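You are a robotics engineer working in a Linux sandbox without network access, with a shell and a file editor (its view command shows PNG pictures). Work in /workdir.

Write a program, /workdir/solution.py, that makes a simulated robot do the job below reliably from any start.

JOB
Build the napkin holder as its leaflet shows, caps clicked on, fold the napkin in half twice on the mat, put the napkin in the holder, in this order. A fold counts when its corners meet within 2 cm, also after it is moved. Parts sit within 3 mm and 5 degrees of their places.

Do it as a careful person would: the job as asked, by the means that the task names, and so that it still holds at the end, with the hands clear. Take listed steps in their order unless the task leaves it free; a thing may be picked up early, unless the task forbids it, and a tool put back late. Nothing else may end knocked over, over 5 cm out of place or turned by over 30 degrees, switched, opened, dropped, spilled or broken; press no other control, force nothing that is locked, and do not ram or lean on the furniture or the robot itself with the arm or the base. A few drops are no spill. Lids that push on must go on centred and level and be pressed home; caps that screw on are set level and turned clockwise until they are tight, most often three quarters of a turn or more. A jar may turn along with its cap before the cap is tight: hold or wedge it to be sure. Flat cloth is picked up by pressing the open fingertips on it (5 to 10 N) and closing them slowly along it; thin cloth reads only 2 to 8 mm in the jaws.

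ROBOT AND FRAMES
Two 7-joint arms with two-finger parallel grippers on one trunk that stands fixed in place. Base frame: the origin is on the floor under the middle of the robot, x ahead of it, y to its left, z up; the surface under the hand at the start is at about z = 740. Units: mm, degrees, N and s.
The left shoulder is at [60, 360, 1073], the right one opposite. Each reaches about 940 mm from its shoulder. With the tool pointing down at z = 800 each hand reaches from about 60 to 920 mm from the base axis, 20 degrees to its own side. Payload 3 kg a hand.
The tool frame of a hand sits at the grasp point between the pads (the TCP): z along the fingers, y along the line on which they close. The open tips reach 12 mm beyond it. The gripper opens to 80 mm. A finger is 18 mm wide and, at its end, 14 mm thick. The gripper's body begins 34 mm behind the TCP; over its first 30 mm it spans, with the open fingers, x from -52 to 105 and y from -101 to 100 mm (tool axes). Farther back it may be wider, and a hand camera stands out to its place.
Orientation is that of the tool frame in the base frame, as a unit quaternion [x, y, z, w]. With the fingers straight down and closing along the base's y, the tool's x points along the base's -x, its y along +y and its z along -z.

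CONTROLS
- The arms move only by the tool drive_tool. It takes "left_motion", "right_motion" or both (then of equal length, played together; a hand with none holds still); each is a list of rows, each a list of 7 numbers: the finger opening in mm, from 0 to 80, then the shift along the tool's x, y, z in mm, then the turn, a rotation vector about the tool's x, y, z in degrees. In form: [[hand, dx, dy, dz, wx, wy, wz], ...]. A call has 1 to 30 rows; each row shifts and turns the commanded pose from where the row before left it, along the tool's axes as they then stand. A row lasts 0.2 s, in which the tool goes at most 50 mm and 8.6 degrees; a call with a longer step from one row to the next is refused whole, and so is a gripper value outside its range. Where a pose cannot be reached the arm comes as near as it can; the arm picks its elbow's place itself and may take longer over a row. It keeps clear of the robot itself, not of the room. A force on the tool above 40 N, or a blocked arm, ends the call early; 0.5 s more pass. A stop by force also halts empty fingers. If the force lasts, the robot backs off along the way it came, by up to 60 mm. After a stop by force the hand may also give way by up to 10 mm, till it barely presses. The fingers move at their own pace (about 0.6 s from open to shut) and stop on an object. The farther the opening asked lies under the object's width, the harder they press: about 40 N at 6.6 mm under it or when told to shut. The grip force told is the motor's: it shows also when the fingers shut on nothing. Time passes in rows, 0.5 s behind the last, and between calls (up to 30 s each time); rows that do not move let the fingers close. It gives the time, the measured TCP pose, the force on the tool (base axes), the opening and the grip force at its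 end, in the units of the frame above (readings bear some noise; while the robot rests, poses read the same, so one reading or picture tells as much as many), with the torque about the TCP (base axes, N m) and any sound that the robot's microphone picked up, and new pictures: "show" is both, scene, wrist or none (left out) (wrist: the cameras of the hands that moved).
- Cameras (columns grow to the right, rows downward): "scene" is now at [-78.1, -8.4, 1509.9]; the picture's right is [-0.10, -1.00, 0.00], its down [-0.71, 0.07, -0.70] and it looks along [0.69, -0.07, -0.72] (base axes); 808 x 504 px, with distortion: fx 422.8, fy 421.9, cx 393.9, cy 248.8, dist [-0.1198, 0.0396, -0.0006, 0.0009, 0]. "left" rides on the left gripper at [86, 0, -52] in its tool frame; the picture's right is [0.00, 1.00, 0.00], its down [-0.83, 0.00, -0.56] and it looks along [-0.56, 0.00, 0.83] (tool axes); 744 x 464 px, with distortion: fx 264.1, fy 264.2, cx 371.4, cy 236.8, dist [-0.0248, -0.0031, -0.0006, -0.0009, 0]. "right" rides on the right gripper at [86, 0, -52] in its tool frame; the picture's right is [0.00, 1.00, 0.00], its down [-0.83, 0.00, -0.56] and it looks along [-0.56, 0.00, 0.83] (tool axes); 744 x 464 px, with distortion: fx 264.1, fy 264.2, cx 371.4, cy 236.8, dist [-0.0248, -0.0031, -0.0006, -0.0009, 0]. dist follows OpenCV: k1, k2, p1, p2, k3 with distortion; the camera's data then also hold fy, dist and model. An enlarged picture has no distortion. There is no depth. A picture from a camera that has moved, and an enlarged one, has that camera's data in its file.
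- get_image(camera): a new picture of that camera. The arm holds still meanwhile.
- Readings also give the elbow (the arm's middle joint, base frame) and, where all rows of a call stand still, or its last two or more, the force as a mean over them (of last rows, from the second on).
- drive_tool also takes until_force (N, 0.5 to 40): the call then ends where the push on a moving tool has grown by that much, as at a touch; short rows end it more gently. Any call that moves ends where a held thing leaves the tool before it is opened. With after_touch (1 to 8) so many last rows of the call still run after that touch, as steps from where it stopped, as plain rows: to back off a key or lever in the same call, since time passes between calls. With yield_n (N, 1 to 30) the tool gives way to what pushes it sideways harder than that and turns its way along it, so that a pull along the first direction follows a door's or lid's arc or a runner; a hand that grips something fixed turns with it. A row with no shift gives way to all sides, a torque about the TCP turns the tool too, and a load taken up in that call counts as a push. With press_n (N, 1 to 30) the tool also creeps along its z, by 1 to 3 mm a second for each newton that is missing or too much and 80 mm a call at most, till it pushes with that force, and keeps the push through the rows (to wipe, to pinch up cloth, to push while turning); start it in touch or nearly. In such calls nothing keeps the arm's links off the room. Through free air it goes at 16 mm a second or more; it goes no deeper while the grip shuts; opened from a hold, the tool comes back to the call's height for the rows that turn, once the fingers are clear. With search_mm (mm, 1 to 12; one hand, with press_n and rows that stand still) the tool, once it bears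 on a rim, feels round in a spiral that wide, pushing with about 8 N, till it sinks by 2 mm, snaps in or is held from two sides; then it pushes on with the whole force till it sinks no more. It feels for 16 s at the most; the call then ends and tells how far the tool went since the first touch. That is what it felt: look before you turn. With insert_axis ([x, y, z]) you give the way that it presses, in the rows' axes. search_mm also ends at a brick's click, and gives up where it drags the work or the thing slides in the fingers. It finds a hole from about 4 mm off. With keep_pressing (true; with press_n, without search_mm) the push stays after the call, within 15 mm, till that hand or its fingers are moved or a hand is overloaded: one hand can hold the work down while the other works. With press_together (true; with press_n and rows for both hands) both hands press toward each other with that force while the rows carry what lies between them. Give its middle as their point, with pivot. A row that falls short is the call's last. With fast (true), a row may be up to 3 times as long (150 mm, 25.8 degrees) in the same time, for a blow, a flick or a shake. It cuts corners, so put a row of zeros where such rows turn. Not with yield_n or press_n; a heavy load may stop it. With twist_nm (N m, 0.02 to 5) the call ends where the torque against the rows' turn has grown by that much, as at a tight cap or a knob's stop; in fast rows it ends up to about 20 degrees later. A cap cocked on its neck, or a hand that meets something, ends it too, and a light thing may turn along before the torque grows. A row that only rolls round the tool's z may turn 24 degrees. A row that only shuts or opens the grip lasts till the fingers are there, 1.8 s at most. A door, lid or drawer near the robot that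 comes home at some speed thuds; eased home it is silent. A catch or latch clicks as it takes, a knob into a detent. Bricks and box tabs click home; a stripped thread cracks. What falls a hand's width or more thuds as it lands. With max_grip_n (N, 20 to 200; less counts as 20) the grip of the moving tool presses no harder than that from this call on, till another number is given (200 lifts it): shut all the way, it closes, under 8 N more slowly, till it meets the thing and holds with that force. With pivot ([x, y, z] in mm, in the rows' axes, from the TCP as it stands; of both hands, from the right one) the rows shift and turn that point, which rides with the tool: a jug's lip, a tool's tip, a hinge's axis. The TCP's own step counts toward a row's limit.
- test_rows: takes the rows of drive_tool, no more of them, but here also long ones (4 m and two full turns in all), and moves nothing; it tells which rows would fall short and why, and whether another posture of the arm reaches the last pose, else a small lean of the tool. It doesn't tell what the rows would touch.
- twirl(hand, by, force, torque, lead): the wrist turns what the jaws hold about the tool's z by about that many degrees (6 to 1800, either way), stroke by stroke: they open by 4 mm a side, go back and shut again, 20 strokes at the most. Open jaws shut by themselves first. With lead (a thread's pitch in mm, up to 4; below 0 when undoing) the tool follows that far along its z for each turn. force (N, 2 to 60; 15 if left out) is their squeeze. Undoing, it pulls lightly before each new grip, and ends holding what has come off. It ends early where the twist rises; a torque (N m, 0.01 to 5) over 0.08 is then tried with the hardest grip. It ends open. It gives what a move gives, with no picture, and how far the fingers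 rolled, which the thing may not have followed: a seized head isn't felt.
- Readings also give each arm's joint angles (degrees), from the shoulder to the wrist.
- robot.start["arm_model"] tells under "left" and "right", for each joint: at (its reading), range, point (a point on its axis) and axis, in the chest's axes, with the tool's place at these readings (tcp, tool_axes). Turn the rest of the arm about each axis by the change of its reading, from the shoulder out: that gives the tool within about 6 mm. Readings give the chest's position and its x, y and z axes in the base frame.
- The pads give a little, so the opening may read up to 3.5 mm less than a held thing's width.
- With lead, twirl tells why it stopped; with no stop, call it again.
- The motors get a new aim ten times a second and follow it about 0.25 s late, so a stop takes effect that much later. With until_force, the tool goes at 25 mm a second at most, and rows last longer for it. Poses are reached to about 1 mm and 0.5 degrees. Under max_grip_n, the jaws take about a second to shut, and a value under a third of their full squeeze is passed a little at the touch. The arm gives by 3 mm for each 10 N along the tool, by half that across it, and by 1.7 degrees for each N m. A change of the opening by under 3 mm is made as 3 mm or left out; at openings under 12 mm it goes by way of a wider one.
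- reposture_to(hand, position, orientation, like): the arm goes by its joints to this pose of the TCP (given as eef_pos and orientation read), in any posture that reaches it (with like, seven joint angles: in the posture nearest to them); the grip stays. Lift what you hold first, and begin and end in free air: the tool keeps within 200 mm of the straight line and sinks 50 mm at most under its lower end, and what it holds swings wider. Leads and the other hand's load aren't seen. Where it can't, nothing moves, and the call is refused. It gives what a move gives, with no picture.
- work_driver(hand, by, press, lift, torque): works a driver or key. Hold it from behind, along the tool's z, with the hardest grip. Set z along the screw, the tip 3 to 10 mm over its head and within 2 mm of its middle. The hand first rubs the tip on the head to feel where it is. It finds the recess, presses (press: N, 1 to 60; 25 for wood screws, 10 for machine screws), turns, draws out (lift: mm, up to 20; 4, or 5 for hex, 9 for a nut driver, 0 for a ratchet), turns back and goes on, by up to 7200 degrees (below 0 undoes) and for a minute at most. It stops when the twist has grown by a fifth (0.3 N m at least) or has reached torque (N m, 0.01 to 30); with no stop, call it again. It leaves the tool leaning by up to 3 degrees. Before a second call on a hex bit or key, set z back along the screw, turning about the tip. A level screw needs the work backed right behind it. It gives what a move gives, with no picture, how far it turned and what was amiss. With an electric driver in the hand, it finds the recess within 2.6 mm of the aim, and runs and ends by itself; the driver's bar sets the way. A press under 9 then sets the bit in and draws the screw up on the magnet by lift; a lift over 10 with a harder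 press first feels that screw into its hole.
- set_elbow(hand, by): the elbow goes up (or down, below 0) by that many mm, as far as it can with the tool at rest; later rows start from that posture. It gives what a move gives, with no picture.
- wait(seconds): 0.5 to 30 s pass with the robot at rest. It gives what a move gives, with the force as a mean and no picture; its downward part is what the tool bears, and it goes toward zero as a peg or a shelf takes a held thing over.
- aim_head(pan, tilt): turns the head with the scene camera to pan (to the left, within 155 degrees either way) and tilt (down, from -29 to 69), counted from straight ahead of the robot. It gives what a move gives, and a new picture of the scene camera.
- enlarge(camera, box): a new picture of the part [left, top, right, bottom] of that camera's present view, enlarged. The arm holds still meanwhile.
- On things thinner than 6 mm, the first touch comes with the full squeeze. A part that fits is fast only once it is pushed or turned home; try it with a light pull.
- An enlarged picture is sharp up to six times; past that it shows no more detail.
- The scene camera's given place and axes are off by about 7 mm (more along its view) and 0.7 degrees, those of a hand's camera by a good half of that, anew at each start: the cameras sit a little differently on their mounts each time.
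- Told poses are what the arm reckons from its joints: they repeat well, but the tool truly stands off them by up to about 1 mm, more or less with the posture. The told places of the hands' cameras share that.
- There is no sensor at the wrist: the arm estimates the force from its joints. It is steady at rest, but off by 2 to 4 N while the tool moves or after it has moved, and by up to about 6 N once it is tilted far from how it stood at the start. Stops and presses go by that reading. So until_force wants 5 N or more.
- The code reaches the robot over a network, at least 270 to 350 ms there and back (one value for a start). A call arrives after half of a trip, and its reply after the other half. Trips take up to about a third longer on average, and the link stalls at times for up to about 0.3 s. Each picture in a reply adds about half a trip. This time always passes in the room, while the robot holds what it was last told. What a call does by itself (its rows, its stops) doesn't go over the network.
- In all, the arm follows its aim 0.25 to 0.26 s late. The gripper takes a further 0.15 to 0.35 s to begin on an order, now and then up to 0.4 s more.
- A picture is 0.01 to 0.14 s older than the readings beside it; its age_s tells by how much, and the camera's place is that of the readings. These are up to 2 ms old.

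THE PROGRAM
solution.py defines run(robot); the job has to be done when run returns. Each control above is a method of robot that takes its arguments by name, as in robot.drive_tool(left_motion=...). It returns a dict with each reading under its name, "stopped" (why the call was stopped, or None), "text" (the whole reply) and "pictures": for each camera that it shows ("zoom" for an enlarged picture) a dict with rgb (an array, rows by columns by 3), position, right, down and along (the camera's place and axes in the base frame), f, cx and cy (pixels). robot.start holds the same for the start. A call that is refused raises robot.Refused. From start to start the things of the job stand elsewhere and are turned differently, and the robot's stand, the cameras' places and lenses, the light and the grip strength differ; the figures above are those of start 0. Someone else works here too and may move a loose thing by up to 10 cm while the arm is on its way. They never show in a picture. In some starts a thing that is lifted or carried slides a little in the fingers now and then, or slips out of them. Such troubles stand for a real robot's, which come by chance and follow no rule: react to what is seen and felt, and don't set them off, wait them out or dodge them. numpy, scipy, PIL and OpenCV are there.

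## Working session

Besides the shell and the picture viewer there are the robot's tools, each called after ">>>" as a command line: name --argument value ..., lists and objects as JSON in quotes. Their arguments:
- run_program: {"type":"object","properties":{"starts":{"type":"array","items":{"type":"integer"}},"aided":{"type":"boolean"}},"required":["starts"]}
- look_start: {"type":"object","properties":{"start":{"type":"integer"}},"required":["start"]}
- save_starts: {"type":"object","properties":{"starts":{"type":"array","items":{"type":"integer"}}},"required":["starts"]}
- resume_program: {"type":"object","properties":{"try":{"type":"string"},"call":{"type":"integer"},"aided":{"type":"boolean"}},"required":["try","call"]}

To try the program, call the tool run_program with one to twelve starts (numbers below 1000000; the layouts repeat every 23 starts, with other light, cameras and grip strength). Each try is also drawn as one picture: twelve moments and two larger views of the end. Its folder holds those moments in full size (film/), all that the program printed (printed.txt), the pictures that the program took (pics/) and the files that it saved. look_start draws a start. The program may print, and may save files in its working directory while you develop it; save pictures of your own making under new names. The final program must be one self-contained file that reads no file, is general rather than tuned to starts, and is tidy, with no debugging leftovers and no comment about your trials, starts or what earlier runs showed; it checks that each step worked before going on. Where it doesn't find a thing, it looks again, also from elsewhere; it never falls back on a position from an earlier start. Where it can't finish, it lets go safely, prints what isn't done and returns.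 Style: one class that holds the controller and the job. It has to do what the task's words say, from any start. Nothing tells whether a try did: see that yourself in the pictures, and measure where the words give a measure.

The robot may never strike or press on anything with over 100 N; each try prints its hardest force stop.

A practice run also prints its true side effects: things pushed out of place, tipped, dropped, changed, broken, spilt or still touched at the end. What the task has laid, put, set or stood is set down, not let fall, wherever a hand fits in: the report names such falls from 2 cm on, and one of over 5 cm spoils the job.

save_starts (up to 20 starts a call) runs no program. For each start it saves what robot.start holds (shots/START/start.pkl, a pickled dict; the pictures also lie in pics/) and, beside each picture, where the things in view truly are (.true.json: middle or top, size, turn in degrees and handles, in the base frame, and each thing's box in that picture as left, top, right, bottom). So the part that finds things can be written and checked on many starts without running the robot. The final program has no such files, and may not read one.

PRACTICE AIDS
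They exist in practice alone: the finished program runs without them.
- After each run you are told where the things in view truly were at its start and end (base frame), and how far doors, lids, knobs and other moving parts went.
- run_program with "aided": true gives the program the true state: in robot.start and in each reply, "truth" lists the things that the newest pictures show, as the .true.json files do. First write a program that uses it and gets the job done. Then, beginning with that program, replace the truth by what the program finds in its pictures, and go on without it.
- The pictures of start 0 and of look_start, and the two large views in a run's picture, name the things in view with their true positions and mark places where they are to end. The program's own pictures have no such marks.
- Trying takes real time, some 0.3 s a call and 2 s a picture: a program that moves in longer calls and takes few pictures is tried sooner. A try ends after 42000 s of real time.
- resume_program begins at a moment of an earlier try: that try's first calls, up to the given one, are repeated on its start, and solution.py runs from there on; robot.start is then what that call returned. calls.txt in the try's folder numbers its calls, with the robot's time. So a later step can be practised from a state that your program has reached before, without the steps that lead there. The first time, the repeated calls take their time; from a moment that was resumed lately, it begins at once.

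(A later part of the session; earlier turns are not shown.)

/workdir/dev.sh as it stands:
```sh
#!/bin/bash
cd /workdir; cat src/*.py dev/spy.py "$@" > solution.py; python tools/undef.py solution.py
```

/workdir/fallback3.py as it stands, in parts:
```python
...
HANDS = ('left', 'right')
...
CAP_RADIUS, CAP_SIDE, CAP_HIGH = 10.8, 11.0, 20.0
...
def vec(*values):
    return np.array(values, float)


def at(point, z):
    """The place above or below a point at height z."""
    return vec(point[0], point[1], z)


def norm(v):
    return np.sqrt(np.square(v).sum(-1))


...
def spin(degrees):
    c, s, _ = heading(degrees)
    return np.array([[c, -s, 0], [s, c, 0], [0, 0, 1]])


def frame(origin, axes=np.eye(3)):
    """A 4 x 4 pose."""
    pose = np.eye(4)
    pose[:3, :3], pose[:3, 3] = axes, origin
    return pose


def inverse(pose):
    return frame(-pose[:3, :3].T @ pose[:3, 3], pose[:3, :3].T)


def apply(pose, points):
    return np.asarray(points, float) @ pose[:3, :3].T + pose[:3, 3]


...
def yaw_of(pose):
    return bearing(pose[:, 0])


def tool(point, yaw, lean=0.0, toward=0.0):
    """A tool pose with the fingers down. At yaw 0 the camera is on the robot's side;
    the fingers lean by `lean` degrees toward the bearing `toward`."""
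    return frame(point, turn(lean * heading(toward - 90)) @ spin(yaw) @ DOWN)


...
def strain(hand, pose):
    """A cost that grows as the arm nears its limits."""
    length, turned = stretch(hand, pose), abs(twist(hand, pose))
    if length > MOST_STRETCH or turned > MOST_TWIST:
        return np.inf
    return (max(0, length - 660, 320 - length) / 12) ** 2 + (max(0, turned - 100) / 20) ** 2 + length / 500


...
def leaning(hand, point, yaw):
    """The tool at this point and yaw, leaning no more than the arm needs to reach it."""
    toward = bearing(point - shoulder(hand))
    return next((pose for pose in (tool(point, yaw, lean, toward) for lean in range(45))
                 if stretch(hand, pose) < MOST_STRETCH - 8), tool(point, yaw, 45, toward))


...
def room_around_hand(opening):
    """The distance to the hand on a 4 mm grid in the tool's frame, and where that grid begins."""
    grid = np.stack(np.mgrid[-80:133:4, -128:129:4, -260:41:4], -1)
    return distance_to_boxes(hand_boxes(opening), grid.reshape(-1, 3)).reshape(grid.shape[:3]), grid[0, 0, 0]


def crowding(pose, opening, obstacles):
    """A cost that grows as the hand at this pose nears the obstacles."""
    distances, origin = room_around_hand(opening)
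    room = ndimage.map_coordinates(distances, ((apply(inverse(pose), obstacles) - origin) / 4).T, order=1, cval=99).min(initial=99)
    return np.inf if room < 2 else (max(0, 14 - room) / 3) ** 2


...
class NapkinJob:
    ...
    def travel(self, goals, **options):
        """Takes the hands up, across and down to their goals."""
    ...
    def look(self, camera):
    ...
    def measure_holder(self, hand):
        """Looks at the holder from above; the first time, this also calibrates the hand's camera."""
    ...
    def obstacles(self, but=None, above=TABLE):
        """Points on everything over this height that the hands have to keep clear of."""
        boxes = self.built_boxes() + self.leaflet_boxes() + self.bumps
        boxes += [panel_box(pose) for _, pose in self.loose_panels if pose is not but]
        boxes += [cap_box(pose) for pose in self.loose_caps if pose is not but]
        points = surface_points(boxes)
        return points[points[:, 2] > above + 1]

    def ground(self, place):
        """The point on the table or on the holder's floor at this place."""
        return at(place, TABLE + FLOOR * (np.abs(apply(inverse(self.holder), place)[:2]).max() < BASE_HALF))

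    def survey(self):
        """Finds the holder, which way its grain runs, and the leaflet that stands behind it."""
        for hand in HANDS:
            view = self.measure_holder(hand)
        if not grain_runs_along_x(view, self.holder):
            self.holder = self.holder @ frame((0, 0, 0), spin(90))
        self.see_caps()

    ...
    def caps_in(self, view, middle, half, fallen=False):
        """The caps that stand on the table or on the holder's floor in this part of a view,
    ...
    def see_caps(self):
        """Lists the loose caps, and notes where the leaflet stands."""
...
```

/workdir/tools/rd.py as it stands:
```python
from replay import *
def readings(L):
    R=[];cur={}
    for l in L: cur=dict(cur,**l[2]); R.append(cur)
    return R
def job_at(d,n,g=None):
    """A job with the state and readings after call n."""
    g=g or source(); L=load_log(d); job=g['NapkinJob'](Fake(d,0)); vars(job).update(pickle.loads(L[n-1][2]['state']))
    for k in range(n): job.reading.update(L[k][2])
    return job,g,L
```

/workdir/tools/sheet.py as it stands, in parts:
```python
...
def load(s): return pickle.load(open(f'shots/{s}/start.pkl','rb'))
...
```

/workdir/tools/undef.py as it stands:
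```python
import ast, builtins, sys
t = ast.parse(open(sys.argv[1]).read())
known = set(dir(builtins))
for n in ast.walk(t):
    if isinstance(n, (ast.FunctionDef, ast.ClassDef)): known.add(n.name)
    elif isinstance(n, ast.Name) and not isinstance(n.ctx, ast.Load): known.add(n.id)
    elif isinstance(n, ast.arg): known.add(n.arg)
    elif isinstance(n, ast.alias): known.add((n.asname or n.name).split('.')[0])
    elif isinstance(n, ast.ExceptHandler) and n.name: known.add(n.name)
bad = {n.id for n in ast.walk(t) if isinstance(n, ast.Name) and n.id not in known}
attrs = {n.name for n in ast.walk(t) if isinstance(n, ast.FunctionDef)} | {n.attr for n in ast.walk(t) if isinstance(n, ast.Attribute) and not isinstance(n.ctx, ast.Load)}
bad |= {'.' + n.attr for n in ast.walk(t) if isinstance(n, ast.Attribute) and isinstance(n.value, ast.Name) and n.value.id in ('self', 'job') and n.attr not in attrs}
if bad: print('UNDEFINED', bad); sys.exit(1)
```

>>> resume_program --try "264_start534" --call 200

```text
start 534: the program ran to its end; ended at 473 s after 19 calls; force stops 0; side effects: none; picture: runs/265_start534/film.png
truly, at the start (base frame, mm): holder middle [647.0, -97.0, 768.0], turned -84.0 degrees; snowflake panel middle [649.0, -290.0, 764.0], turned -9.0 degrees; lettered panel middle [643.0, -326.0, 764.0], turned -9.0 degrees; snowflake panel middle [638.0, -361.0, 764.0], turned -9.0 degrees; lettered panel middle [632.0, -397.0, 764.0], turned -9.0 degrees; snow cap middle [814.0, -24.0, 750.0], turned -109.0 degrees; snow cap middle [816.0, 42.0, 750.0], turned -106.0 degrees; snow cap middle [813.0, -125.0, 750.0], turned -93.0 degrees; snow cap middle [798.0, -356.0, 750.0], turned 149.0 degrees; napkin middle [652.0, 278.0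, 741.0], its own corners [[496.0, 456.0, 741.0], [472.0, 123.0, 741.0], [808.0, 105.0, 741.0], [831.0, 424.0, 741.0]], 98% lying open; mat top [710.0, 260.0, 740.0], turned 90.0 degrees; holder top [647.0, -97.0, 748.0], turned 96.0 degrees; panel rest middle [640.0, -344.0, 748.0], turned -99.0 degrees; long snowflake arm middle [585.0, -472.0, 746.0], turned -3.0 degrees; long snowflake arm middle [585.0, -538.0, 746.0], turned 1.0 degrees; long snowflake arm middle [735.0, -472.0, 746.0], turned 3.0 degrees
truly, at the end (base frame, mm): holder middle [643.0, -104.0, 768.0], turned -82.0 degrees; snowflake panel middle [627.0, 5.0, 768.0], turned 8.0 degrees; lettered panel middle [752.0, -89.0, 768.0], turned 98.0 degrees; snowflake panel middle [658.0, -213.0, 768.0], turned 8.0 degrees; lettered panel middle [533.0, -119.0, 768.0], turned 98.0 degrees; snow cap middle [518.0, -10.0, 798.0], turned -152.0 degrees; snow cap middle [736.0, 20.0, 798.0], turned -74.0 degrees; snow cap middle [549.0, -228.0, 798.0], turned -177.0 degrees; napkin middle [652.0, 278.0, 741.0], its own corners [[496.0, 456.0, 741.0], [472.0, 123.0, 741.0], [808.0, 105.0, 741.0], [831.0, 424.0, 741.0]], 98% lying open; mat top [710.0, 260.0, 740.0], turned 90.0 degrees; holder top [643.0, -104.0, 748.0], turned 98.0 degrees; long snowflake arm middle [585.0, -670.0, 746.0], turned 3.0 degrees; panel rest middle [641.0, -344.0, 748.0], turned -99.0 degrees; long snowflake arm middle [585.0, -604.0, 746.0], turned -2.0 degrees; long snowflake arm middle [585.0, -538.0, 746.0], turned 1.0 degrees; napkin holder leaflet middle [944.0, -165.0, 873.0], turned -90.0 degrees
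Traceback (most recent call last):
  File "solution.py", line 2038, in run
    (main if 'main' in globals() else NapkinJob.run)(job)
    ~~~~~~~~~~~~~~~~~~~~~~~~~~~~~~~~~~~~~~~~~~~~~~~~^^^^^
  File "solution.py", line 2052, in main
    for hand in HANDS: job.measure_holder(hand)
                       ~~~~~~~~~~~~~~~~~~^^^^^^
  File "solution.py", line 1074, in measure_holder
    raise Trouble("the holder isn't found")
<run_path>.Trouble: the holder isn't found

calls 19 time 472
```

```bash
cd /workdir && cat runs/265_start534/spy.txt | cut -c1-170; sed -n 1,50p src/27_find.py; sed -n 185,240p src/27_find.py; grep -n "def calibrate" -A32 src/25_models.py; python3 -c "
import pickle; m=pickle.load(open('tools/mounts.pkl','rb')); print(type(m), list(m)[:5])"
```

```text
#1 park>travel  r [480.5, -700.3, 1020.1] w79.9 F[1, 0, 1]
#2 park>swing_elbow hand=right position=[480.5, -700.3, 1020.1] orientation=[0.002, 1.0, 0.001, -0.001] like=[-49.48236964706658, 35.0, 15.0, 123.9, -9.0, 54.2, -32.75318
#3 views>travel  l [624.5, -106.3, 930.0] w80.0 F[1, 0, 0]
#4 measure_holder>views camera=left
#4    track calibrate sup 0.52 step [-13.2   16.05   1.67  -0.     0.     1.84]
#5 views>travel  l [644.3, -119.4, 999.6] w80.0 F[0, 1, 0]
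#6 measure_holder>views camera=left
#6    track calibrate sup 0.67 step [-28.88  10.66 -14.11  -0.     0.     4.82]
#7 park>travel  l [480.9, 700.1, 1019.8] w80.0 F[-1, 0, 0]
#8 park>swing_elbow hand=left position=[480.9, 700.1, 1019.8] orientation=[-0.002, 1.0, 0.002, 0.001] like=[-49.439265379927896, 35.0, 15.0, 124.0, -9.0, 53.8, -32.710082
#9 measure_holder>overviews pan=0 tilt=47
#10 measure_holder>overviews camera=scene
#11 views>travel  l [605.9, -102.5, 930.2] w80.0 F[-1, 1, 0]
#12 measure_holder>views camera=left
#12    track calibrate sup 0.58 step [-21.25  -5.16 -16.31  -0.    -0.     1.77]
#13 views>travel  l [660.6, -86.9, 929.7] w80.0 F[1, 1, 0]
#14 measure_holder>views camera=left
#14    track calibrate sup 0.44 step [ 4.28 17.11  1.67  0.    0.    4.98]
#15 park>travel  l [479.9, 699.5, 1020.9] w80.0 F[0, 2, 0]
#16 measure_holder>overviews pan=0 tilt=47
#17 measure_holder>overviews camera=scene
#18 views>travel  l [605.6, -102.6, 928.0] w80.0 F[0, 0, 0]
#19 measure_holder>views camera=left
#19    track calibrate sup 0.59 step [-21.1   -3.7  -16.17  -0.    -0.    -1.32]
#19    TROUBLE the holder isn't found


# ---------------------------------------------------------------- finding things

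def bar_kernel(length, width, yaw, step, offset=(0, 0), radius=None):
    """A filter that averages over a turned rectangle of a plan."""
    cells = np.arange(-round((radius or length * 0.75) / step), round((radius or length * 0.75) / step) + 1) * step
    local = np.stack(np.broadcast_arrays(cells[:, None], cells[None]), -1) @ spin(yaw)[:2, :2] - offset
    weight = np.clip((vec(length, width) / 2 - np.abs(local)) / step + 0.5, 0, 1).prod(-1)
    return np.float32(weight / weight.sum())


def smooth(image, kernel):
    return cv2.filter2D(np.float32(image), -1, kernel, borderType=cv2.BORDER_CONSTANT)


def find_square(places, within, around, side, yaws, least):
    """The pose of the square on a plan that gathers most of one score within it and of another around it."""
    step, best = norm(places[1, 0] - places[0, 0]), (least, None)
    for yaw in yaws:
        inner, outer = (bar_kernel(size, size, yaw, step, radius=0.85 * side) for size in (side, side + 40))
        ring = np.maximum(outer - inner * outer.max() / inner.max(), 0)
        score = smooth(within, inner) + smooth(around, ring / ring.sum())
        index = np.unravel_index(score.argmax(), score.shape)
        best = max(best, (score[index], frame(at(places[index], TABLE), spin(yaw))), key=lambda pair: pair[0])
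    return best[1]


def find_holder(view):
    """The wooden square of the holder's base, roughly, or None."""
    places, tint, seen = plan(view, TABLE + FLOOR, (600, -100), (330, 620), 5)
    wood, ground = has_colour(tint, 'wood') & seen, has_colour(tint, 'table', 'mat') & seen
    return find_square(places, wood * 1.0 - ground, ground * 0.5 - wood, 2 * BASE_HALF, range(-45, 45, 3), 0.35)


def find_mat(view):
    """The mat, which the napkin may cover in part, or None."""
    places, tint, seen = plan(view, TABLE, (700, 200), (380, 560), 4)
    mat, table = has_colour(tint, 'mat') & seen, has_colour(tint, 'table') & seen
    return find_square(places, mat * 2.0 - table, table * 0.5 - mat, 2 * MAT_HALF, range(-6, 7, 2), 0.4)


def napkin_plan(view, middle, half, ground=TABLE):
    """The places of a plan of the view, which of them the napkin covers, and which of them are seen."""
    places, tint, seen = plan(view, ground + 2, middle, half, 1.5)
    labels, count = ndimage.label(ndimage.binary_opening(has_colour(tint, 'white', 'check', 'blue') & seen, iterations=3))
    checks = np.bincount(labels[has_colour(tint, 'check')], minlength=count + 2)[1:]
    return places, ndimage.binary_fill_holes(labels == 1 + checks.argmax()) & (checks.max() > 200), seen


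    patch = apply(middle, [[(x, face, z) for x in range(-7, 8)] for z in (-8, -7, -6, -5, 5, 6, 7, 8)])
    redness = sum(sample(view['tint'], project(view, patch)) @ (1, -1, 0) for view in views)
    return redness[:4].sum() > redness[4:].sum()


def find_caps(view, middle, half):
    """Rough places of round white things of a cap's size on the table."""
    step = 1.5
    places, tint, seen = plan(view, TABLE + CAP_HIGH / 2, middle, half, step)
    white = has_colour(tint, 'white', 'check') & seen
    cells = np.arange(-16, 17) * step
    radius = np.hypot(cells[:, None], cells[None])
    core, ring = np.float32(radius < 9), np.float32((radius > 16) & (radius < 22))
    score = smooth(white, core / core.sum()) - smooth(white | ~seen, ring / ring.sum())
    score = cv2.GaussianBlur(score, (0, 0), 1.5)
    return [places[index] for index in peaks(score, 0.4, 18 / step)]


def find_leaflet(view, beyond):
    """The foot of what stands behind the work, as a frame with x pointing away from the robot, or None."""
    step = 2
    places, tint, seen = plan(view, TABLE, (beyond[0] + 170, beyond[1]), (170, 200), step)
    standing = ndimage.minimum_filter1d(~has_colour(tint, 'table', 'mat') & seen, 25, axis=0, origin=-12)
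    first = standing.argmax(0)
    columns = np.flatnonzero(standing.any(0) & has_colour(tint[first - 4, np.arange(len(first))], 'table') & (first > 4))
    feet = places[first[columns], columns]
    if len(feet) < 30:
        return None
    feet = feet[np.abs(feet[:, 0] - np.median(feet[:, 0])) < 6]
    if len(feet) < 20:
        return None
    slope = np.clip(np.polyfit(feet[:, 1], feet[:, 0], 1)[0], -0.05, 0.05)
    return frame(feet.mean(0), spin(-np.degrees(slope)))


def panel_colour(view, pose):
    """Whether the top of the panel at this pose is blue or white; None if neither."""
    strip = apply(pose, [[(x, 0, PANEL_HIGH) for x in np.linspace(-95, 95, 40)]])
    pixels = project(view, strip)
    seen = inside(view, pixels, 2) & (sample(view['covered'], pixels) < 0.5)
    tint = sample(view['tint'], pixels)[seen]
    return next((name for name in ('blue', 'white') if len(tint) > 8 and has_colour(tint, name).mean() > 0.6), None)


def stands_out_white(view, pose):
    """How much whiter it is within a cap's outline than just around it."""
    rim = project(view, apply(pose, cap_outline(apply(inverse(pose), view['camera'][:3, 3]))[0]))
    rings = rim.mean(0) + (rim - rim.mean(0)) * vec(0.3, 0.7, 1.3, 1.5)[:, None, None]
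    white = has_colour(sample(view['tint'], rings), 'white', 'check')
    return white[:2].mean() - white[2:].mean() if inside(view, rim).all() else 0.0
226:def calibrate(view, holder, outline):
227-    """Where a hand's camera truly sits, from a view of the holder that also shows the pads.
228-    Returns the correction to the camera's pose, the holder's pose and the support."""
229-    def on_holder(view, params):
230-        return inverse(nudged(view['camera'], params[:6])) @ upright(params[6:])
231-
232-    def on_tool(view, params):
233-        return inverse(nudged(view['camera'], params[:6])) @ view['tool']
234-
235-    def guess(xy):
236-        shift = at(xy, TABLE - holder[2, 3])
237-        return np.r_[shift @ view['camera'][:3, :3], 0, 0, 0, holder[:3, 3] + shift, yaw_of(holder)]
238-
239-    holder, _ = track(view, outline, holder, (20, 20, 16, 4))
240-    bare, pads, fits = dict(view, covered=view['covered'] * 0), pad_outline(view['opening']), []
241-    for ahead in (0, -9, 9):
242-        params = guess(sweep(bare, pads, lambda view, xy: on_tool(view, guess(xy)), vec(ahead, 0), vec(7, 11)))
243-        fits.append(fit([(view, outline, on_holder), (bare, pads, on_tool)], params, np.r_[np.zeros(6), params[6:]],
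244-                        (4, 4, 8, 0.5, 0.5, 0.5, 20, 20, 2, 5)))
245-    params, support = max(fits, key=lambda pair: pair[1])
246-    return params[:6], upright(params[6:]), support
<class 'dict'> [(46, 'right'), (46, 'left'), (47, 'right'), (47, 'left'), (48, 'right')]
```

```bash
cd /workdir && cat > dev/v0.py <<'EOF'
def main(job):
    job.survey(); print(job.mount)
EOF
./dev.sh dev/v0.py
```

```text
(no output)
```

>>> resume_program --try "264_start534" --call 1

```text
start 534: the program ran to its end; ended at 33 s after 11 calls; force stops 0; side effects: none; picture: runs/266_start534/film.png
truly, at the start (base frame, mm): holder middle [647.0, -97.0, 768.0], turned -84.0 degrees; snowflake panel middle [649.0, -290.0, 764.0], turned -9.0 degrees; lettered panel middle [643.0, -326.0, 764.0], turned -9.0 degrees; snowflake panel middle [638.0, -361.0, 764.0], turned -9.0 degrees; lettered panel middle [632.0, -397.0, 764.0], turned -9.0 degrees; snow cap middle [814.0, -24.0, 750.0], turned -109.0 degrees; snow cap middle [816.0, 42.0, 750.0], turned -106.0 degrees; snow cap middle [813.0, -125.0, 750.0], turned -93.0 degrees; snow cap middle [798.0, -356.0, 750.0], turned 149.0 degrees; napkin middle [652.0, 278.0, 741.0], its own corners [[496.0, 456.0, 741.0], [472.0, 123.0, 741.0], [808.0, 105.0, 741.0], [831.0, 424.0, 741.0]], 98% lying open; mat top [710.0, 260.0, 740.0], turned 90.0 degrees; holder top [647.0, -97.0, 748.0], turned 96.0 degrees; panel rest middle [640.0, -344.0, 748.0], turned -99.0 degrees; long snowflake arm middle [585.0, -472.0, 746.0], turned -3.0 degrees; long snowflake arm middle [585.0, -538.0, 746.0], turned 1.0 degrees; long snowflake arm middle [735.0, -472.0, 746.0], turned 3.0 degrees
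truly, at the end (base frame, mm): holder middle [647.0, -97.0, 768.0], turned -84.0 degrees; snowflake panel middle [649.0, -290.0, 764.0], turned -9.0 degrees; lettered panel middle [643.0, -326.0, 764.0], turned -9.0 degrees; snowflake panel middle [638.0, -361.0, 764.0], turned -9.0 degrees; lettered panel middle [632.0, -397.0, 764.0], turned -9.0 degrees; snow cap middle [814.0, -24.0, 750.0], turned -109.0 degrees; snow cap middle [816.0, 42.0, 750.0], turned -106.0 degrees; snow cap middle [813.0, -125.0, 750.0], turned -93.0 degrees; snow cap middle [798.0, -356.0, 750.0], turned 149.0 degrees; napkin middle [652.0, 278.0, 741.0], its own corners [[496.0, 456.0, 741.0], [472.0, 123.0, 741.0], [808.0, 105.0, 741.0], [831.0, 424.0, 741.0]], 98% lying open; mat top [710.0, 260.0, 740.0], turned 90.0 degrees; holder top [647.0, -97.0, 748.0], turned 96.0 degrees; napkin holder leaflet middle [944.0, -165.0, 873.0], turned -90.0 degrees; star ornament pack middle [550.0, 760.0, 778.0], turned -90.0 degrees; snowflake ornament pack middle [650.0, 760.0, 778.0], turned -84.0 degrees; panel rest middle [640.0, -344.0, 748.0], turned -99.0 degrees
{'left': array([-0.39,  0.49,  2.06, -0.28,  0.19,  0.12]), 'right': array([-0.67,  3.74, -4.54, -0.08, -0.32, -0.4 ])}
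calls 11 time 32
```

```bash
cd /workdir && cat > dev/v1.py <<'EOF'
def main(job):
    job.mount = {'left': vec(-0.39,  0.49,  2.06, -0.28,  0.19,  0.12), 'right': vec(-0.67,  3.74, -4.54, -0.08, -0.32, -0.4 )}
    job.seated = {0, 1, 2, 3}; job.holder = frame((643, -104, 740), spin(8)); job.capped = {0, 1, 2}; job.clicked = set(job.capped)
    job.measure_holder('right')
    job.see_caps()
    print(job.holder[:3, 3], yaw_of(job.holder), [c[:3, 3] for c in job.loose_caps], job.leaflet[:3, 3], yaw_of(job.leaflet))
    c = job.loose_caps[0]
    job.grip['right'] = 34.0
    for dx, z in ((0, 850), (30, 850), (30, 900)):
        job.travel({'right': leaning('right', at(c[:3, 3] + (dx, 0, 0), z), 0)})
        v = job.look('right')
        for cap in job.caps_in(v, c[:2, 3], 30, fallen=True): print(dx, z, (inverse(job.holder) @ cap)[:3, 2:].T)
EOF
./dev.sh dev/v1.py
```

```text
(no output)
```

>>> resume_program --try "264_start534" --call 200

```text
start 534: the program ran to its end; ended at 438 s after 10 calls; force stops 0; side effects: none; picture: runs/267_start534/film.png
truly, at the start (base frame, mm): holder middle [647.0, -97.0, 768.0], turned -84.0 degrees; snowflake panel middle [649.0, -290.0, 764.0], turned -9.0 degrees; lettered panel middle [643.0, -326.0, 764.0], turned -9.0 degrees; snowflake panel middle [638.0, -361.0, 764.0], turned -9.0 degrees; lettered panel middle [632.0, -397.0, 764.0], turned -9.0 degrees; snow cap middle [814.0, -24.0, 750.0], turned -109.0 degrees; snow cap middle [816.0, 42.0, 750.0], turned -106.0 degrees; snow cap middle [813.0, -125.0, 750.0], turned -93.0 degrees; snow cap middle [798.0, -356.0, 750.0], turned 149.0 degrees; napkin middle [652.0, 278.0, 741.0], its own corners [[496.0, 456.0, 741.0], [472.0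, 123.0, 741.0], [808.0, 105.0, 741.0], [831.0, 424.0, 741.0]], 98% lying open; mat top [710.0, 260.0, 740.0], turned 90.0 degrees; holder top [647.0, -97.0, 748.0], turned 96.0 degrees; panel rest middle [640.0, -344.0, 748.0], turned -99.0 degrees; long snowflake arm middle [585.0, -472.0, 746.0], turned -3.0 degrees; long snowflake arm middle [585.0, -538.0, 746.0], turned 1.0 degrees; long snowflake arm middle [735.0, -472.0, 746.0], turned 3.0 degrees
truly, at the end (base frame, mm): holder middle [643.0, -104.0, 768.0], turned -82.0 degrees; snowflake panel middle [627.0, 5.0, 768.0], turned 8.0 degrees; lettered panel middle [752.0, -89.0, 768.0], turned 98.0 degrees; snowflake panel middle [658.0, -213.0, 768.0], turned 8.0 degrees; lettered panel middle [533.0, -119.0, 768.0], turned 98.0 degrees; snow cap middle [772.0, -7.0, 750.0], turned -55.0 degrees; snow cap middle [518.0, -10.0, 798.0], turned -152.0 degrees; snow cap middle [736.0, 20.0, 798.0], turned -74.0 degrees; snow cap middle [549.0, -228.0, 798.0], turned -177.0 degrees; napkin middle [652.0, 278.0, 741.0], its own corners [[496.0, 456.0, 741.0], [472.0, 123.0, 741.0], [808.0, 105.0, 741.0], [831.0, 424.0, 741.0]], 98% lying open; mat top [710.0, 260.0, 740.0], turned 90.0 degrees; holder top [643.0, -104.0, 748.0], turned 98.0 degrees; napkin holder leaflet middle [944.0, -165.0, 873.0], turned -90.0 degrees; star ornament pack middle [550.0, 760.0, 778.0], turned -90.0 degrees; snowflake ornament pack middle [650.0, 760.0, 778.0], turned -84.0 degrees; penguin ornament pack middle [750.0, 760.0, 778.0], turned -87.0 degrees
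[ 642.71 -103.47  740.  ] 8.153136282641007 [array([775.61,  -4.3 , 740.  ])] [ 850.71 -120.77  740.  ] 1.1065240218949437e-13
30 850 [[  0.71  -0.71   0.  ]
 [136.15  83.36  10.8 ]]
30 900 [[ -0.88  -0.47   0.  ]
 [150.76  81.75  10.8 ]]
calls 10 time 437
```

```bash
cd /workdir/tools && nproc && cat > t41.py <<'EOF'
from rd import *
import itertools, multiprocessing as mp
job,g,L=job_at('/workdir/runs/267_start534',10); globals().update({k:v for k,v in g.items() if not k.startswith('__')})
job.loose_caps=[]
def stand_ok(place):
    ob=job.obstacles(above=place[2]); ob=ob[norm(ob-place)<260]
    for hand,lean,higher in itertools.product(HANDS,(0,12,-12,18,-18,24,-24),(3,0)):
        grasp=tool((0,0,14.3+abs(lean)/9+higher),0,lean)
        for yaw in range(-180,180,10):
            p=frame(place,spin(yaw))@grasp
            if strain(hand,p)<np.inf and crowding(p,34,ob)<np.inf: return True
    return False
def lie_ok(place,yaw0):
    lying=frame(place,spin(yaw0)); ob=job.obstacles(above=place[2]); ob=ob[norm(ob-place)<260]
    grasps = [(tool((-4.5, 0, CAP_RADIUS), yaw, lean, 180), 3.5 + abs(lean) / 8) for yaw, most, back in ((0, 44, 28), (180, 28, 44)) for lean in range(most, -30, -8)]
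    grasps += [(tool((0, 0, CAP_RADIUS), yaw, lean, 90), 6) for yaw in (90, 270) for lean in (0, 24, -24)]
    for hand,(grasp,short) in itertools.product(HANDS,grasps):
        p=lying@grasp@frame((0,0,-short))
        if strain(hand,p)<np.inf and crowding(p,34,ob)<np.inf: return True
    return False
C=[-175,-160,-146,-135,-95,-85,-70,-40,0,40,70,85,95,135,146,160,175]
def cell(xy):
    place=job.ground(apply(job.holder,(*xy,0)))
    if min(abs(xy[0]),abs(xy[1]))>86 and max(abs(xy[0]),abs(xy[1]))<130: return ' ## '
    return ' %s%d '%('S' if stand_ok(place) else '-', min(9,round(sum(lie_ok(place,y) for y in range(0,360,20))/2)))
for holder in (frame((643,-104,740),spin(8)),frame((560,-70,740),spin(0))):
    job.holder=holder
    with mp.Pool() as p: r=p.map(cell,[(x,y) for x in C[::-1] for y in C[::-1]])
    print('     '+''.join('%4d'%y for y in C[::-1]))
    for i,x in enumerate(C[::-1]): print('%4d '%x+''.join(r[i*len(C):(i+1)*len(C)]))
EOF
time OMP_NUM_THREADS=1 python3 t41.py
```

```text
2
      175 160 146 135  95  85  70  40   0 -40 -70 -85 -95-135-146-160-175
 175  S6  S3  S1  S1  -0  -0  S0  S1  S2  S3  S2  S1  S1  S1  S0  S1  S0 
 160  S7  S6  S5  -2  -0  S0  S0  S0  S2  S2  S3  S4  S4  S4  S4  S2  S3 
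 146  S9  S8  S7  S7  -0  -0  -0  -0  S1  S2  S3  S4  S4  S4  S4  S4  S4 
 135  S9  S9  S8  S5  -0  -0  -0  -0  -0  S1  -0  -0  -0  S4  S4  S4  S4 
  95  S9  S9  S4  -0  ##  -0  -0  -0  -0  -0  -0  -0  ##  S0  S4  S9  S9 
  85  S9  S8  S4  -0  -0  -0  -0  S1  S2  S4  -0  -0  -0  S0  S4  S9  S9 
  70  S9  S8  S5  S0  -0  -0  S1  S6  S8  S8  S0  -0  -0  S0  S5  S8  S9 
  40  S9  S7  S4  S1  -0  S1  S5  S9  S9  S9  S8  S4  -0  S1  S5  S8  S9 
   0  S9  S9  S3  S1  -0  S1  S8  S9  S9  S9  S9  S2  -0  S1  S4  S9  S9 
 -40  S8  S8  S4  S1  -0  S2  S5  S9  S9  S9  S5  S1  -0  S1  S4  S7  S9 
 -70  S9  S9  S6  S0  -0  -0  S0  S6  S8  S6  S1  -0  -0  S0  S5  S8  S9 
 -85  S9  S8  S6  S0  -0  -0  -0  S2  S2  S1  -0  -0  -0  S0  S5  S8  S9 
 -95  S9  S9  S6  S0  ##  -0  -0  -0  -0  -0  -0  -0  ##  S0  S5  S9  S9 
-135  S9  S9  S9  S8  S1  S1  S1  S1  S0  S1  S1  S1  S1  S8  S9  S9  S9 
-146  S9  S9  S9  S9  S6  S6  S6  S4  S3  S5  S6  S6  S6  S9  S9  S9  S9 
-160  S9  S9  S9  S9  S9  S9  S7  S8  S9  S8  S7  S9  S9  S9  S9  S9  S9 
-175  S9  S9  S9  S9  S9  S9  S9  S8  S9  S8  S9  S9  S9  S9  S9  S9  S9 
      175 160 146 135  95  85  70  40   0 -40 -70 -85 -95-135-146-160-175
 175  S9  S9  S9  S8  S9  S9  S8  S8  S9  S9  S9  S9  S9  S9  S9  S9  S9 
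 160  S9  S9  S9  S9  S8  S7  S7  S7  S9  S7  S8  S9  S9  S9  S9  S9  S9 
 146  S9  S9  S9  S9  S3  S4  S2  S2  S2  S4  S4  S6  S4  S9  S9  S9  S9 
 135  S9  S9  S9  S8  -0  -0  -0  S0  S0  S0  -0  -0  -0  S9  S9  S9  S9 
  95  S9  S9  S6  -1  ##  -0  -0  -0  -0  S0  -0  -0  ##  -2  S6  S9  S9 
  85  S9  S9  S6  -2  -0  -0  -0  S2  S2  S4  -0  -0  -0  -2  S6  S9  S9 
  70  S9  S7  S6  -2  -0  -0  S0  S5  S9  S8  S0  -0  -0  -2  S6  S9  S9 
  40  S8  S8  S4  S2  -0  S2  S6  S9  S9  S9  S9  S4  S1  S2  S6  S8  S8 
   0  S9  S9  S3  S2  -0  S1  S9  S9  S9  S9  S9  S2  -0  S2  S4  S9  S9 
 -40  S8  S8  S4  S2  -0  S2  S6  S9  S9  S9  S6  S2  -0  S2  S4  S8  S8 
 -70  S9  S7  S6  -2  -0  -0  S0  S5  S9  S5  S0  -0  -0  -2  S6  S7  S9 
 -85  S9  S9  S6  -2  -0  -0  -0  S2  S1  S2  -0  -0  -0  -2  S6  S9  S9 
 -95  S9  S9  S6  -2  ##  -0  -0  -0  -0  -0  -0  -0  ##  -2  S6  S9  S9 
-135  S9  S9  S9  S9  -0  -0  -0  S1  S1  S1  -0  -0  -0  S9  S9  S9  S9 
-146  S9  S9  S9  S9  S5  S6  S5  S5  S4  S5  S5  S6  S5  S9  S9  S9  S9 
-160  S9  S9  S9  S9  S9  S8  S8  S7  S9  S7  S8  S8  S9  S9  S9  S9  S9 
-175  S9  S9  S9  S9  S9  S9  S9  S9  S9  S9  S9  S9  S9  S9  S9  S9  S9 
real	0m46.460s
user	1m28.714s
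sys	0m0.130s
```

```bash
cd /workdir && ls -t dev | head -20; for f in r7 r8 r9 u1 u2; do echo "--- $f"; cat dev/$f.py; done; grep -h -B3 "left the tool" runs/26[13]_*/spy.txt | cut -c1-150
```

```text
v1.py
v0.py
u6.py
p.py
u5.py
s8.py
u4.py
u3.py
s7.py
arch.py
u2.py
s6.py
u1.py
m6.py
r7.py
r9.py
r8.py
r7_keep.py
s5.py
r6.py
--- r7
RUN, CALL = {326: ('216_start326', 88), 325: ('216_start325', 81), 329: ('216_start329', 73), 344: ('227_start344', 80), 334: ('227_start334', 73), 342: ('227_start342', 78), 340: ('227_start340', 177)}[my_start()]
GATHERING = (12.0, 3.0)
def main(job):
    restore(job, RUN, CALL); job.grip = dict.fromkeys(HANDS, 50.0)
    (sheet, length, width), _ = job.plan_pinch()
    grip, half = job.fit_to_edges(*job.grip_on(sheet, width, GATHERING), GATHERING, (-length, length), trust=True)
    cl, op = sorted(HANDS, key=lambda hand: SIDE[hand] * grip[:3, 1] @ job.open_side)
    G, H = job.grip_on(grip, half, np.subtract(HOLDING, GATHERING))
    def zoom(h): job.call('enlarge', camera=h, box=[282, 275, 462, 410])
    W = lambda h: '%.1f,%d' % (job.width(h), job.reading[h + '_finger_force'])
    job.press_on(grip, half); job.gather([cl], 26); job.gather([cl], 16)
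    job.move_pair([(grip, 0, 24)], half, [cl], step=8); job.set_grip([cl], 30)
    print('closed', job.clamp([cl], G, H, 18, job.holds_cloth), W(cl), end=' '); zoom(cl); zoom(op)
    job.gather([op], 26); zoom(op); job.gather([op], 16)
    job.move_pair([(G, 0, 21)], H, [cl], step=6)
    job.move_pair([(grip, 0, 24)], half, [op], step=8); job.set_grip([op], 30); zoom(op)
    print('open', job.clamp([op], G, H, 18, job.holds_cloth), W(op), W(cl), end=' '); zoom(op)
    job.set_grip([cl], 30); print('re', job.clamp([cl], G, H, 18, job.holds_cloth), W(cl), end=' '); zoom(cl)
    release, way = job.plan_lay(H); job.lay_cloth(G, H, release, way, MAT_PATH); job.rise(HANDS, 870); Z = corners(job, release); print('e%d' % spread(Z), I(Z[:, 0] * way - 150), job.top)
--- r8
def main(job):
    zoom = lambda h: job.call('enlarge', camera=h, box=[282, 275, 462, 410])
    W = lambda: '/'.join('%.1f,%d' % (job.width(h), job.reading[h + '_finger_force']) for h in HANDS)
    restore(job, '227_start340', 26); job.grip = dict.fromkeys(HANDS, 50.0)
    (sheet, length, width), _ = job.plan_pinch()
    for ins in (17, 17, 8, 17):
        insets = (ins, ins); job.set_grip(HANDS, 50)
        grip, half = job.fit_to_edges(*job.grip_on(sheet, width, insets), insets, (-length, length), trust=True)
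        job.press_on(grip, half); zoom('right'); job.gather(HANDS, 26); zoom('right'); job.gather(HANDS, 0); zoom('right'); print(ins, W())
        if min(map(job.width, HANDS)) > 1: break
        job.gather(HANDS, 50)
    release, way = job.plan_lay(half); job.lay_cloth(grip, half, release, way, MAT_PATH); job.rise(HANDS, 870); Z = corners(job, release); print(I(Z))
--- r9
def main(job):
    zoom = lambda h: job.call('enlarge', camera=h, box=[282, 255, 462, 410])
    restore(job, '227_start340', 208); job.grip = dict.fromkeys(HANDS, 2.0)
    l, r = vec(586.4, 286.3, TABLE), vec(537.2, 148.5, TABLE); release = frame((l + r) / 2, spin(-20)); half = norm(l - r) / 2
    def say(t): Z = corners(job, release); print(t, I(Z[:, 0] - 150), job.top, I(job.reading['left_contact_force']), end='; '); zoom('left')
    say('a')
    job.move_pair([(release, a, h) for a, h in DRAG], half, step=6); say('b')
    job.set_grip(HANDS, 12); say('c')
    for k in (1, 2, 3): job.move_pair([(release, 0, 19 + 8 * k)], half, step=5, opening=12 + 6 * k); say('d')
--- u1
RUN, CALL = {326: ('216_start326', 88), 325: ('216_start325', 81), 329: ('216_start329', 73), 344: ('227_start344', 80), 334: ('227_start334', 73), 342: ('227_start342', 78), 340: ('227_start340', 177)}[my_start()]
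def main(job):
    restore(job, RUN, CALL); job.grip = dict.fromkeys(HANDS, 50.0); INS = (12.0, 3.0)
    (sheet, length, width), _ = job.plan_pinch()
    grip, half = job.fit_to_edges(*job.grip_on(sheet, width, INS), INS, (-length, length), trust=True)
    cl, op = sorted(HANDS, key=lambda hand: SIDE[hand] * grip[:3, 1] @ job.open_side)
    G, H = job.grip_on(grip, half, np.subtract(HOLDING, INS)); s = SIDE[op]
    def zoom(name):
        job.call('enlarge', camera=op, box=[192, 120, 552, 390]); Z = corners(job, G); print(name, W(cl), I(Z[:, 0]), I(Z[:, 1] * s))
    W = lambda h: '%.1f,%d' % (job.width(h), job.reading[h + '_finger_force'])
    job.press_on(grip, half); job.gather([cl], 26, 16)
    job.move_pair([(grip, 0, 24)], half, [cl], step=8); job.set_grip([cl], 30)
    print('closed', job.clamp([cl], G, H, 18, job.holds_cloth), W(cl))
    job.move_pair([(grip, 0, 70)], half + 30, [op], step=10, opening=80); zoom('free')
    def go(back, z, tilt):
        P = hand_pair(G, H + back, z)[cl]; P[:3, :3] = turn(G[:3, 0] * s * tilt) @ P[:3, :3]
        job.move({cl: [P], op: [hand_pair(grip, half + 30 - back, 70)[op]]}, step=8); zoom('%d,%d,%d' % (back, z, tilt))
    go(40, 36, 0); go(40, 36, 20); go(70, 36, 20); go(70, 60, 20); go(70, 85, 20)
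--- u2
def main(job):
    s = my_start(); restore(job, '245_start%d' % s, {461: 97, 465: 82, 479: 93, 464: 99, 467: 93}[s]); job.grip = {'left': 50.0, 'right': 2.0}
    l, r = (job.pose(h)[:3, 3] for h in HANDS); hold = frame(at((l + r) / 2, TABLE), spin(bearing(l - r) - 90)); half = norm(l - r) / 2
    out = []; W = lambda: '/'.join('%.1f' % job.width(h) for h in HANDS)
    def shot(): job.call('enlarge', camera='left', box=[272, 265, 472, 415]); out.append(I(corners(job, hold)[:, 0]))
    job.move_pair([(hold, 0, 42)], half, ['left'], step=8); job.set_grip(HANDS, OPEN); shot()
    job.move_pair([(hold, 0, 23)], half, step=8); job.move_pair([(hold, 0, 18)], half, step=4); shot()
    ok = job.clamp(HANDS, hold, half, job.holds_four_layers); out.append('%s %s' % (ok, W())); shot()
    if ok:
        release, way = job.plan_lay(half + TAUT); job.lay_on_mat(hold, half + TAUT, release, way); Z = corners(job, release)
        out.append('e%d%st%d' % (spread(Z), I(Z[:, 0] * way - 150), job.top))
    print(*out)
OPEN = 30
#46 fit_panel>pick  r [612.8, -224.0, 821.7] w17.1 F[1, 0, 1]
#47 fit_panel>pick until_force=9 r [612.0, -223.0, 776.5] w17.1 F[1, 0, 2]
#48 take>set_grip  r [612.2, -223.1, 775.8] w6.0 F[1, -1, 1]
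#49 pick>rise  r [611.9, -223.3, 829.3] w0.0 F[1, 0, 0] STOP stopped in row 4 (right hand): the held thing left the tool; the commanded pose is now th
#49    TROUBLE a move was stopped: stopped in row 4 (right hand): the held thing left the tool; the commanded pose is now the measured one
--
#122 fit_cap>pick until_force=9 r [803.2, -2.7, 756.0] w33.9 F[3, 1, -1]
#123 take>set_grip  r [803.1, -2.8, 757.2] w20.4 F[3, 0, 0]
#124 pick>rise  r [803.3, -2.5, 849.0] w20.4 F[4, 1, -2]
#125 line_up>travel  r [568.9, -93.2, 900.4] w0.0 F[0, -1, 0] STOP stopped in row 21 (right hand): the held thing left the tool; the commanded pose is
#125    TROUBLE a move was stopped: stopped in row 21 (right hand): the held thing left the tool; the commanded pose is now the measured one
--
#27 fit_panel>pick  r [544.2, -368.3, 821.8] w18.5 F[0, 1, 2]
#28 fit_panel>pick until_force=9 r [544.3, -368.2, 776.1] w18.5 F[-1, 0, 1]
#29 take>set_grip  r [544.4, -368.3, 776.3] w5.9 F[0, 0, 2]
#30 pick>rise  r [543.7, -368.1, 829.2] w0.0 F[-1, 0, 0] STOP stopped in row 4 (right hand): the held thing left the tool; the commanded pose is now t
#30    TROUBLE a move was stopped: stopped in row 4 (right hand): the held thing left the tool; the commanded pose is now the measured one
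--
#77 fit_panel>pick  r [542.2, -331.1, 821.6] w16.9 F[-1, 1, 2]
#78 fit_panel>pick until_force=9 r [542.2, -330.6, 775.4] w16.9 F[-1, 0, 3]
#79 take>set_grip  r [542.4, -330.7, 775.8] w5.9 F[-1, 1, 2]
#80 pick>rise  r [542.2, -330.9, 830.4] w0.0 F[0, -1, 1] STOP stopped in row 4 (right hand): the held thing left the tool; the commanded pose is now t
#80    TROUBLE a move was stopped: stopped in row 4 (right hand): the held thing left the tool; the commanded pose is now the measured one
--
#128 fit_cap>pick  r [808.3, -160.2, 821.6] w34.0 F[-4, 0, 0]
#129 fit_cap>pick until_force=9 r [807.3, -161.4, 756.2] w34.0 F[-2, -2, 2]
#130 take>set_grip  r [807.3, -161.4, 756.1] w20.7 F[-2, -2, 2]
#131 pick>rise  r [807.1, -161.0, 807.9] w0.0 F[-3, 0, 0] STOP stopped in row 4 (right hand): the held thing left the tool; the commanded pose is now 
#131    TROUBLE a move was stopped: stopped in row 4 (right hand): the held thing left the tool; the commanded pose is now the measured one
--
#159 fit_cap>pick  l [771.3, 58.5, 822.5] w34.1 F[1, 0, 0]
#160 fit_cap>pick until_force=9 l [770.4, 58.2, 755.2] w34.1 F[2, 0, 0]
#161 take>set_grip  l [770.3, 58.2, 755.3] w20.9 F[2, 0, -1]
#162 pick>rise  l [769.9, 59.0, 810.3] w0.0 F[0, 0, -1] STOP stopped in row 5 (left hand): the held thing left the tool; the commanded pose is now the
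#162    TROUBLE a move was stopped: stopped in row 5 (left hand): the held thing left the tool; the commanded pose is now the measured one
--
#44 fit_panel>pick  r [578.7, -272.2, 821.8] w17.1 F[0, -1, 1]
#45 fit_panel>pick until_force=9 r [578.9, -271.3, 775.4] w17.1 F[0, -2, 1]
#46 take>set_grip  r [578.9, -271.3, 775.4] w5.9 F[0, -2, 0]
#47 pick>rise  r [579.3, -271.4, 850.2] w0.0 F[1, -1, 0] STOP stopped in row 5 (right hand): the held thing left the tool; the commanded pose is now t
#47    TROUBLE a move was stopped: stopped in row 5 (right hand): the held thing left the tool; the commanded pose is now the measured one
--
#66 fit_panel>pick  r [502.3, -510.7, 822.0] w17.0 F[0, 1, -2]
#67 fit_panel>pick until_force=9 r [501.6, -509.9, 775.5] w17.0 F[-1, 1, -1]
#68 take>set_grip  r [501.3, -509.9, 775.5] w6.1 F[-1, 1, -1]
#69 pick>rise  r [501.3, -510.5, 825.5] w0.0 F[0, 1, -3] STOP stopped in row 4 (right hand): the held thing left the tool; the commanded pose is now t
#69    TROUBLE a move was stopped: stopped in row 4 (right hand): the held thing left the tool; the commanded pose is now the measured one
```

```bash
cd /workdir && sed -n 420,500p fallback3.py; python3 -c "
import cv2,numpy as np,glob
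fs=sorted(glob.glob('runs/267_start534/pics/*right.png'))[-4:]
print(fs)
ims=[cv2.imread(f) for f in fs]
cv2.imwrite('/tmp/s534.png',np.vstack([np.hstack(ims[:2]),np.hstack(ims[2:])]))
"
```

```text
                     for step in np.eye(len(params)) * 0.01], -1)


def sweep(view, outline, place, params, spans):
    """The best of a grid of parameters within the spans, by the edges that the outline then lies on.
    Of equally good ones, the nearest."""
    points, _, normals, offsets, edges = edge_profiles(view, outline, place(view, params), 40)
    if len(points) < 10:
        return params
    edges = ndimage.maximum_filter1d(np.tanh(edges / 15), 3, axis=1)
    shifts = normal_shifts(view, place, params, points, normals)
    counts = np.clip(np.ceil(spans * np.percentile(np.abs(shifts), 80, axis=0) / 2), 0, 8).astype(int)
    grid = np.array(list(itertools.product(*(np.linspace(-s, s, 2 * n + 1) * (n > 0) for s, n in zip(spans, counts)))))
    index = np.clip(np.round((grid @ shifts.T - offsets[0]) * 2), 0, len(offsets) - 1).astype(int)
    return params + grid[(edges[np.arange(len(points)), index].sum(1) - 0.6 * norm(grid / (spans + 1e-6))).argmax()]


def fit(sightings, params, prior, spread):
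    """Moves outlines onto the edges in pictures. A sighting is (view, outline, place), where place(view, params)
    gives the outline's pose in the camera's frame; the parameters are expected within `spread` of `prior`.
    Returns the parameters and, for the worst sighting, the share of its outline that lies on an edge."""
    params, spread = np.array(params, float), np.array(spread, float)
    for width in (3, 2.5, 2, 1.5, 1.2, 1, 1, 1):
        rows, targets, support = [np.diag(1 / spread)], [(prior - params) / spread], []
        for view, outline, place in sightings:
            points, _, normals, offsets, edges = edge_profiles(view, outline, place(view, params), np.ceil(2 * width) + 1)
            if len(points) < 10:
                return params, 0.0
            crest = np.zeros_like(edges)
            crest[:, 1:-1] = edges[:, 1:-1] * (edges[:, 1:-1] >= np.maximum(edges[:, :-2], edges[:, 2:]))
            best = np.clip((np.sqrt(crest) * np.exp(-(offsets / width) ** 2 / 4)).argmax(1), 1, len(offsets) - 2)
            before, top, after = (edges[np.arange(len(best)), best + k] for k in (-1, 0, 1))
            offset = offsets[best] + np.clip(0.25 * (after - before) / (2 * top - before - after + 1e-6), -0.5, 0.5)
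            weight = np.clip((top - 4) / 10, 0, 1) / (1 + (2 * offset / width) ** 2)
            rows.append(normal_shifts(view, place, params, points, normals) * weight[:, None])
            targets.append(offset * weight)
            support.append(np.mean((top > 5) & (np.abs(offset) < 1.2)))
        params = params + np.linalg.lstsq(np.vstack(rows), np.concatenate(targets), rcond=None)[0]
    return params, min(support)


def upright(params):
    """The pose of a thing that stands level: x, y, z and yaw."""
    return frame(params[:3], spin(params[3]))


def levelled(pose, z):
    return frame(at(pose[:3, 3], z), spin(yaw_of(pose)))


def track(view, outline, pose, spans, tilt=0.0):
    """Finds a thing near this pose, within these spans of x, y, z and yaw in its own axes.
    Returns its pose and the share of its outline that the picture bears out."""
    def place(view, step):
        return inverse(view['camera']) @ nudged(pose, step)
    spans = vec(*spans[:3], 0, 0, spans[3])
    step = sweep(view, outline, place, np.zeros(6), spans)
    step = sweep(view, outline, place, step, spans / 3)
    spread = spans / 2 + (0, 0, 0, tilt, tilt, 0) + 1e-3
    step, support = fit([(view, outline, place)], step, step * (1, 1, 0, 0, 0, 1), spread)
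    return nudged(pose, step), support


def calibrate(view, holder, outline):
    """Where a hand's camera truly sits, from a view of the holder that also shows the pads.
    Returns the correction to the camera's pose, the holder's pose and the support."""
    def on_holder(view, params):
        return inverse(nudged(view['camera'], params[:6])) @ upright(params[6:])

    def on_tool(view, params):
        return inverse(nudged(view['camera'], params[:6])) @ view['tool']

    def guess(xy):
        shift = at(xy, TABLE - holder[2, 3])
        return np.r_[shift @ view['camera'][:3, :3], 0, 0, 0, holder[:3, 3] + shift, yaw_of(holder)]

    holder, _ = track(view, outline, holder, (20, 20, 16, 4))
    bare, pads, fits = dict(view, covered=view['covered'] * 0), pad_outline(view['opening']), []
    for ahead in (0, -9, 9):
        params = guess(sweep(bare, pads, lambda view, xy: on_tool(view, guess(xy)), vec(ahead, 0), vec(7, 11)))
        fits.append(fit([(view, outline, on_holder), (bare, pads, on_tool)], params, np.r_[np.zeros(6), params[6:]],
['runs/267_start534/pics/245_right.png', 'runs/267_start534/pics/247_right.png', 'runs/267_start534/pics/249_right.png', 'runs/267_start534/pics/251_right.png']
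```

```bash
cd /workdir/tools && cat > t42.py <<'EOF'
from rd import *
import itertools, multiprocessing as mp
job,g,L=job_at('/workdir/runs/267_start534',10); globals().update({k:v for k,v in g.items() if not k.startswith('__')})
job.loose_caps=[]
def room(p,opening,ob):
    d,o=room_around_hand(opening)
    return ndimage.map_coordinates(d, ((apply(inverse(p), ob) - o) / 4).T, order=1, cval=99).min(initial=99)
def best(place,opening,grasps):
    ob=job.obstacles(above=place[2]); ob=ob[norm(ob-place)<260]; b=-9
    for yaw in range(0,360,15):
        F=frame(place,spin(yaw+yaw_of(job.holder)))
        for gr in grasps:
            p=F@gr
            if min(strain(h,p) for h in HANDS)<np.inf: b=max(b,room(p,opening,ob))
            if b>=9: return 9
    return b
A=[tool((x,0,CAP_RADIUS),0,lean)@frame((0,0,-8)) for x in (0,-5,5) for lean in (0,15,-15,30,-30)]
B=[tool((x,y,21.6),0,lean)@frame((0,0,-12)) for x in (0,-6,6) for y in (0,-9,9) for lean in (0,15,-15)]
C=[-175,-146,-135,-96,-86,-70,-40,0,40,70,86,96,135,146,175]
def cell(xy):
    place=job.ground(apply(job.holder,(*xy,0)))
    if min(abs(xy[0]),abs(xy[1]))>87 and max(abs(xy[0]),abs(xy[1]))<130: return '   ##  '
    return ' %2d/%-2d '%(best(place,32,A),best(place,0,B))
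for holder in (frame((643,-104,740),spin(8)),):
    job.holder=holder
    with mp.Pool() as p: r=p.map(cell,[(x,y) for x in C[::-1] for y in C[::-1]])
    print('     '+''.join('%5d  '%y for y in C[::-1]))
    for i,x in enumerate(C[::-1]): print('%4d '%x+''.join(r[i*len(C):(i+1)*len(C)]))
EOF
time OMP_NUM_THREADS=1 python3 t42.py
```

```text
       175    146    135     96     86     70     40      0    -40    -70    -86    -96   -135   -146   -175  
 175   9/9    6/9    0/9    0/9    0/9    9/9    9/9    9/9    9/9    9/9    8/9    9/9    2/9    6/9    5/9  
 146   9/9    9/9    9/9   -6/0   -3/2   -1/8    2/9    7/9    8/9    8/9    8/9    8/9    9/9    9/9    9/9  
 135   9/9    9/9    9/9   -6/2   -6/2   -5/5    1/9    1/9    4/9    4/9    4/9    4/8    5/9    7/9    9/9  
  96   9/9    9/9    8/9     ##    0/3    0/8    0/8    6/8    6/8    0/8    0/3     ##    7/9    9/9    9/9  
  86   9/9    9/9    8/9    0/3    0/9    1/9    7/9    8/9    7/9    1/9    0/9    0/3    8/9    9/9    9/9  
  70   9/9    9/9    8/9    0/8    1/9    6/9    9/9    9/9    9/9    6/9    1/9    0/8    8/9    9/9    9/9  
  40   9/9    9/9    8/9    0/8    7/9    9/9    9/9    9/9    9/9    9/9    7/9    6/8    8/9    9/9    9/9  
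   0   9/9    9/9    8/9    6/8    8/9    9/9    9/9    9/9    9/9    9/9    8/9    6/8    8/9    9/9    9/9  
 -40   9/9    9/9    8/9    0/8    7/9    9/9    9/9    9/9    9/9    9/9    7/9    0/8    8/9    9/9    9/9  
 -70   9/9    9/9    8/9    0/8    1/9    6/9    9/9    9/9    9/9    6/9    1/9    0/8    8/9    9/9    9/9  
 -86   9/9    9/9    8/9    0/3    0/9    1/9    7/9    8/9    7/9    1/9    0/9    0/3    8/9    9/9    9/9  
 -96   9/9    9/9    8/9     ##    0/3    0/8    0/8    6/8    0/8    0/8    0/3     ##    8/9    9/9    9/9  
-135   9/9    9/9    9/9    8/9    8/9    8/9    8/9    8/9    8/9    8/9    8/9    8/9    9/9    9/9    9/9  
-146   9/9    9/9    9/9    9/9    9/9    9/9    9/9    9/9    9/9    9/9    9/9    9/9    9/9    9/9    9/9  
-175   9/9    9/9    9/9    9/9    9/9    9/9    9/9    9/9    9/9    9/9    9/9    9/9    9/9    9/9    9/9  
real	0m7.464s
user	0m13.717s
sys	0m0.103s
```

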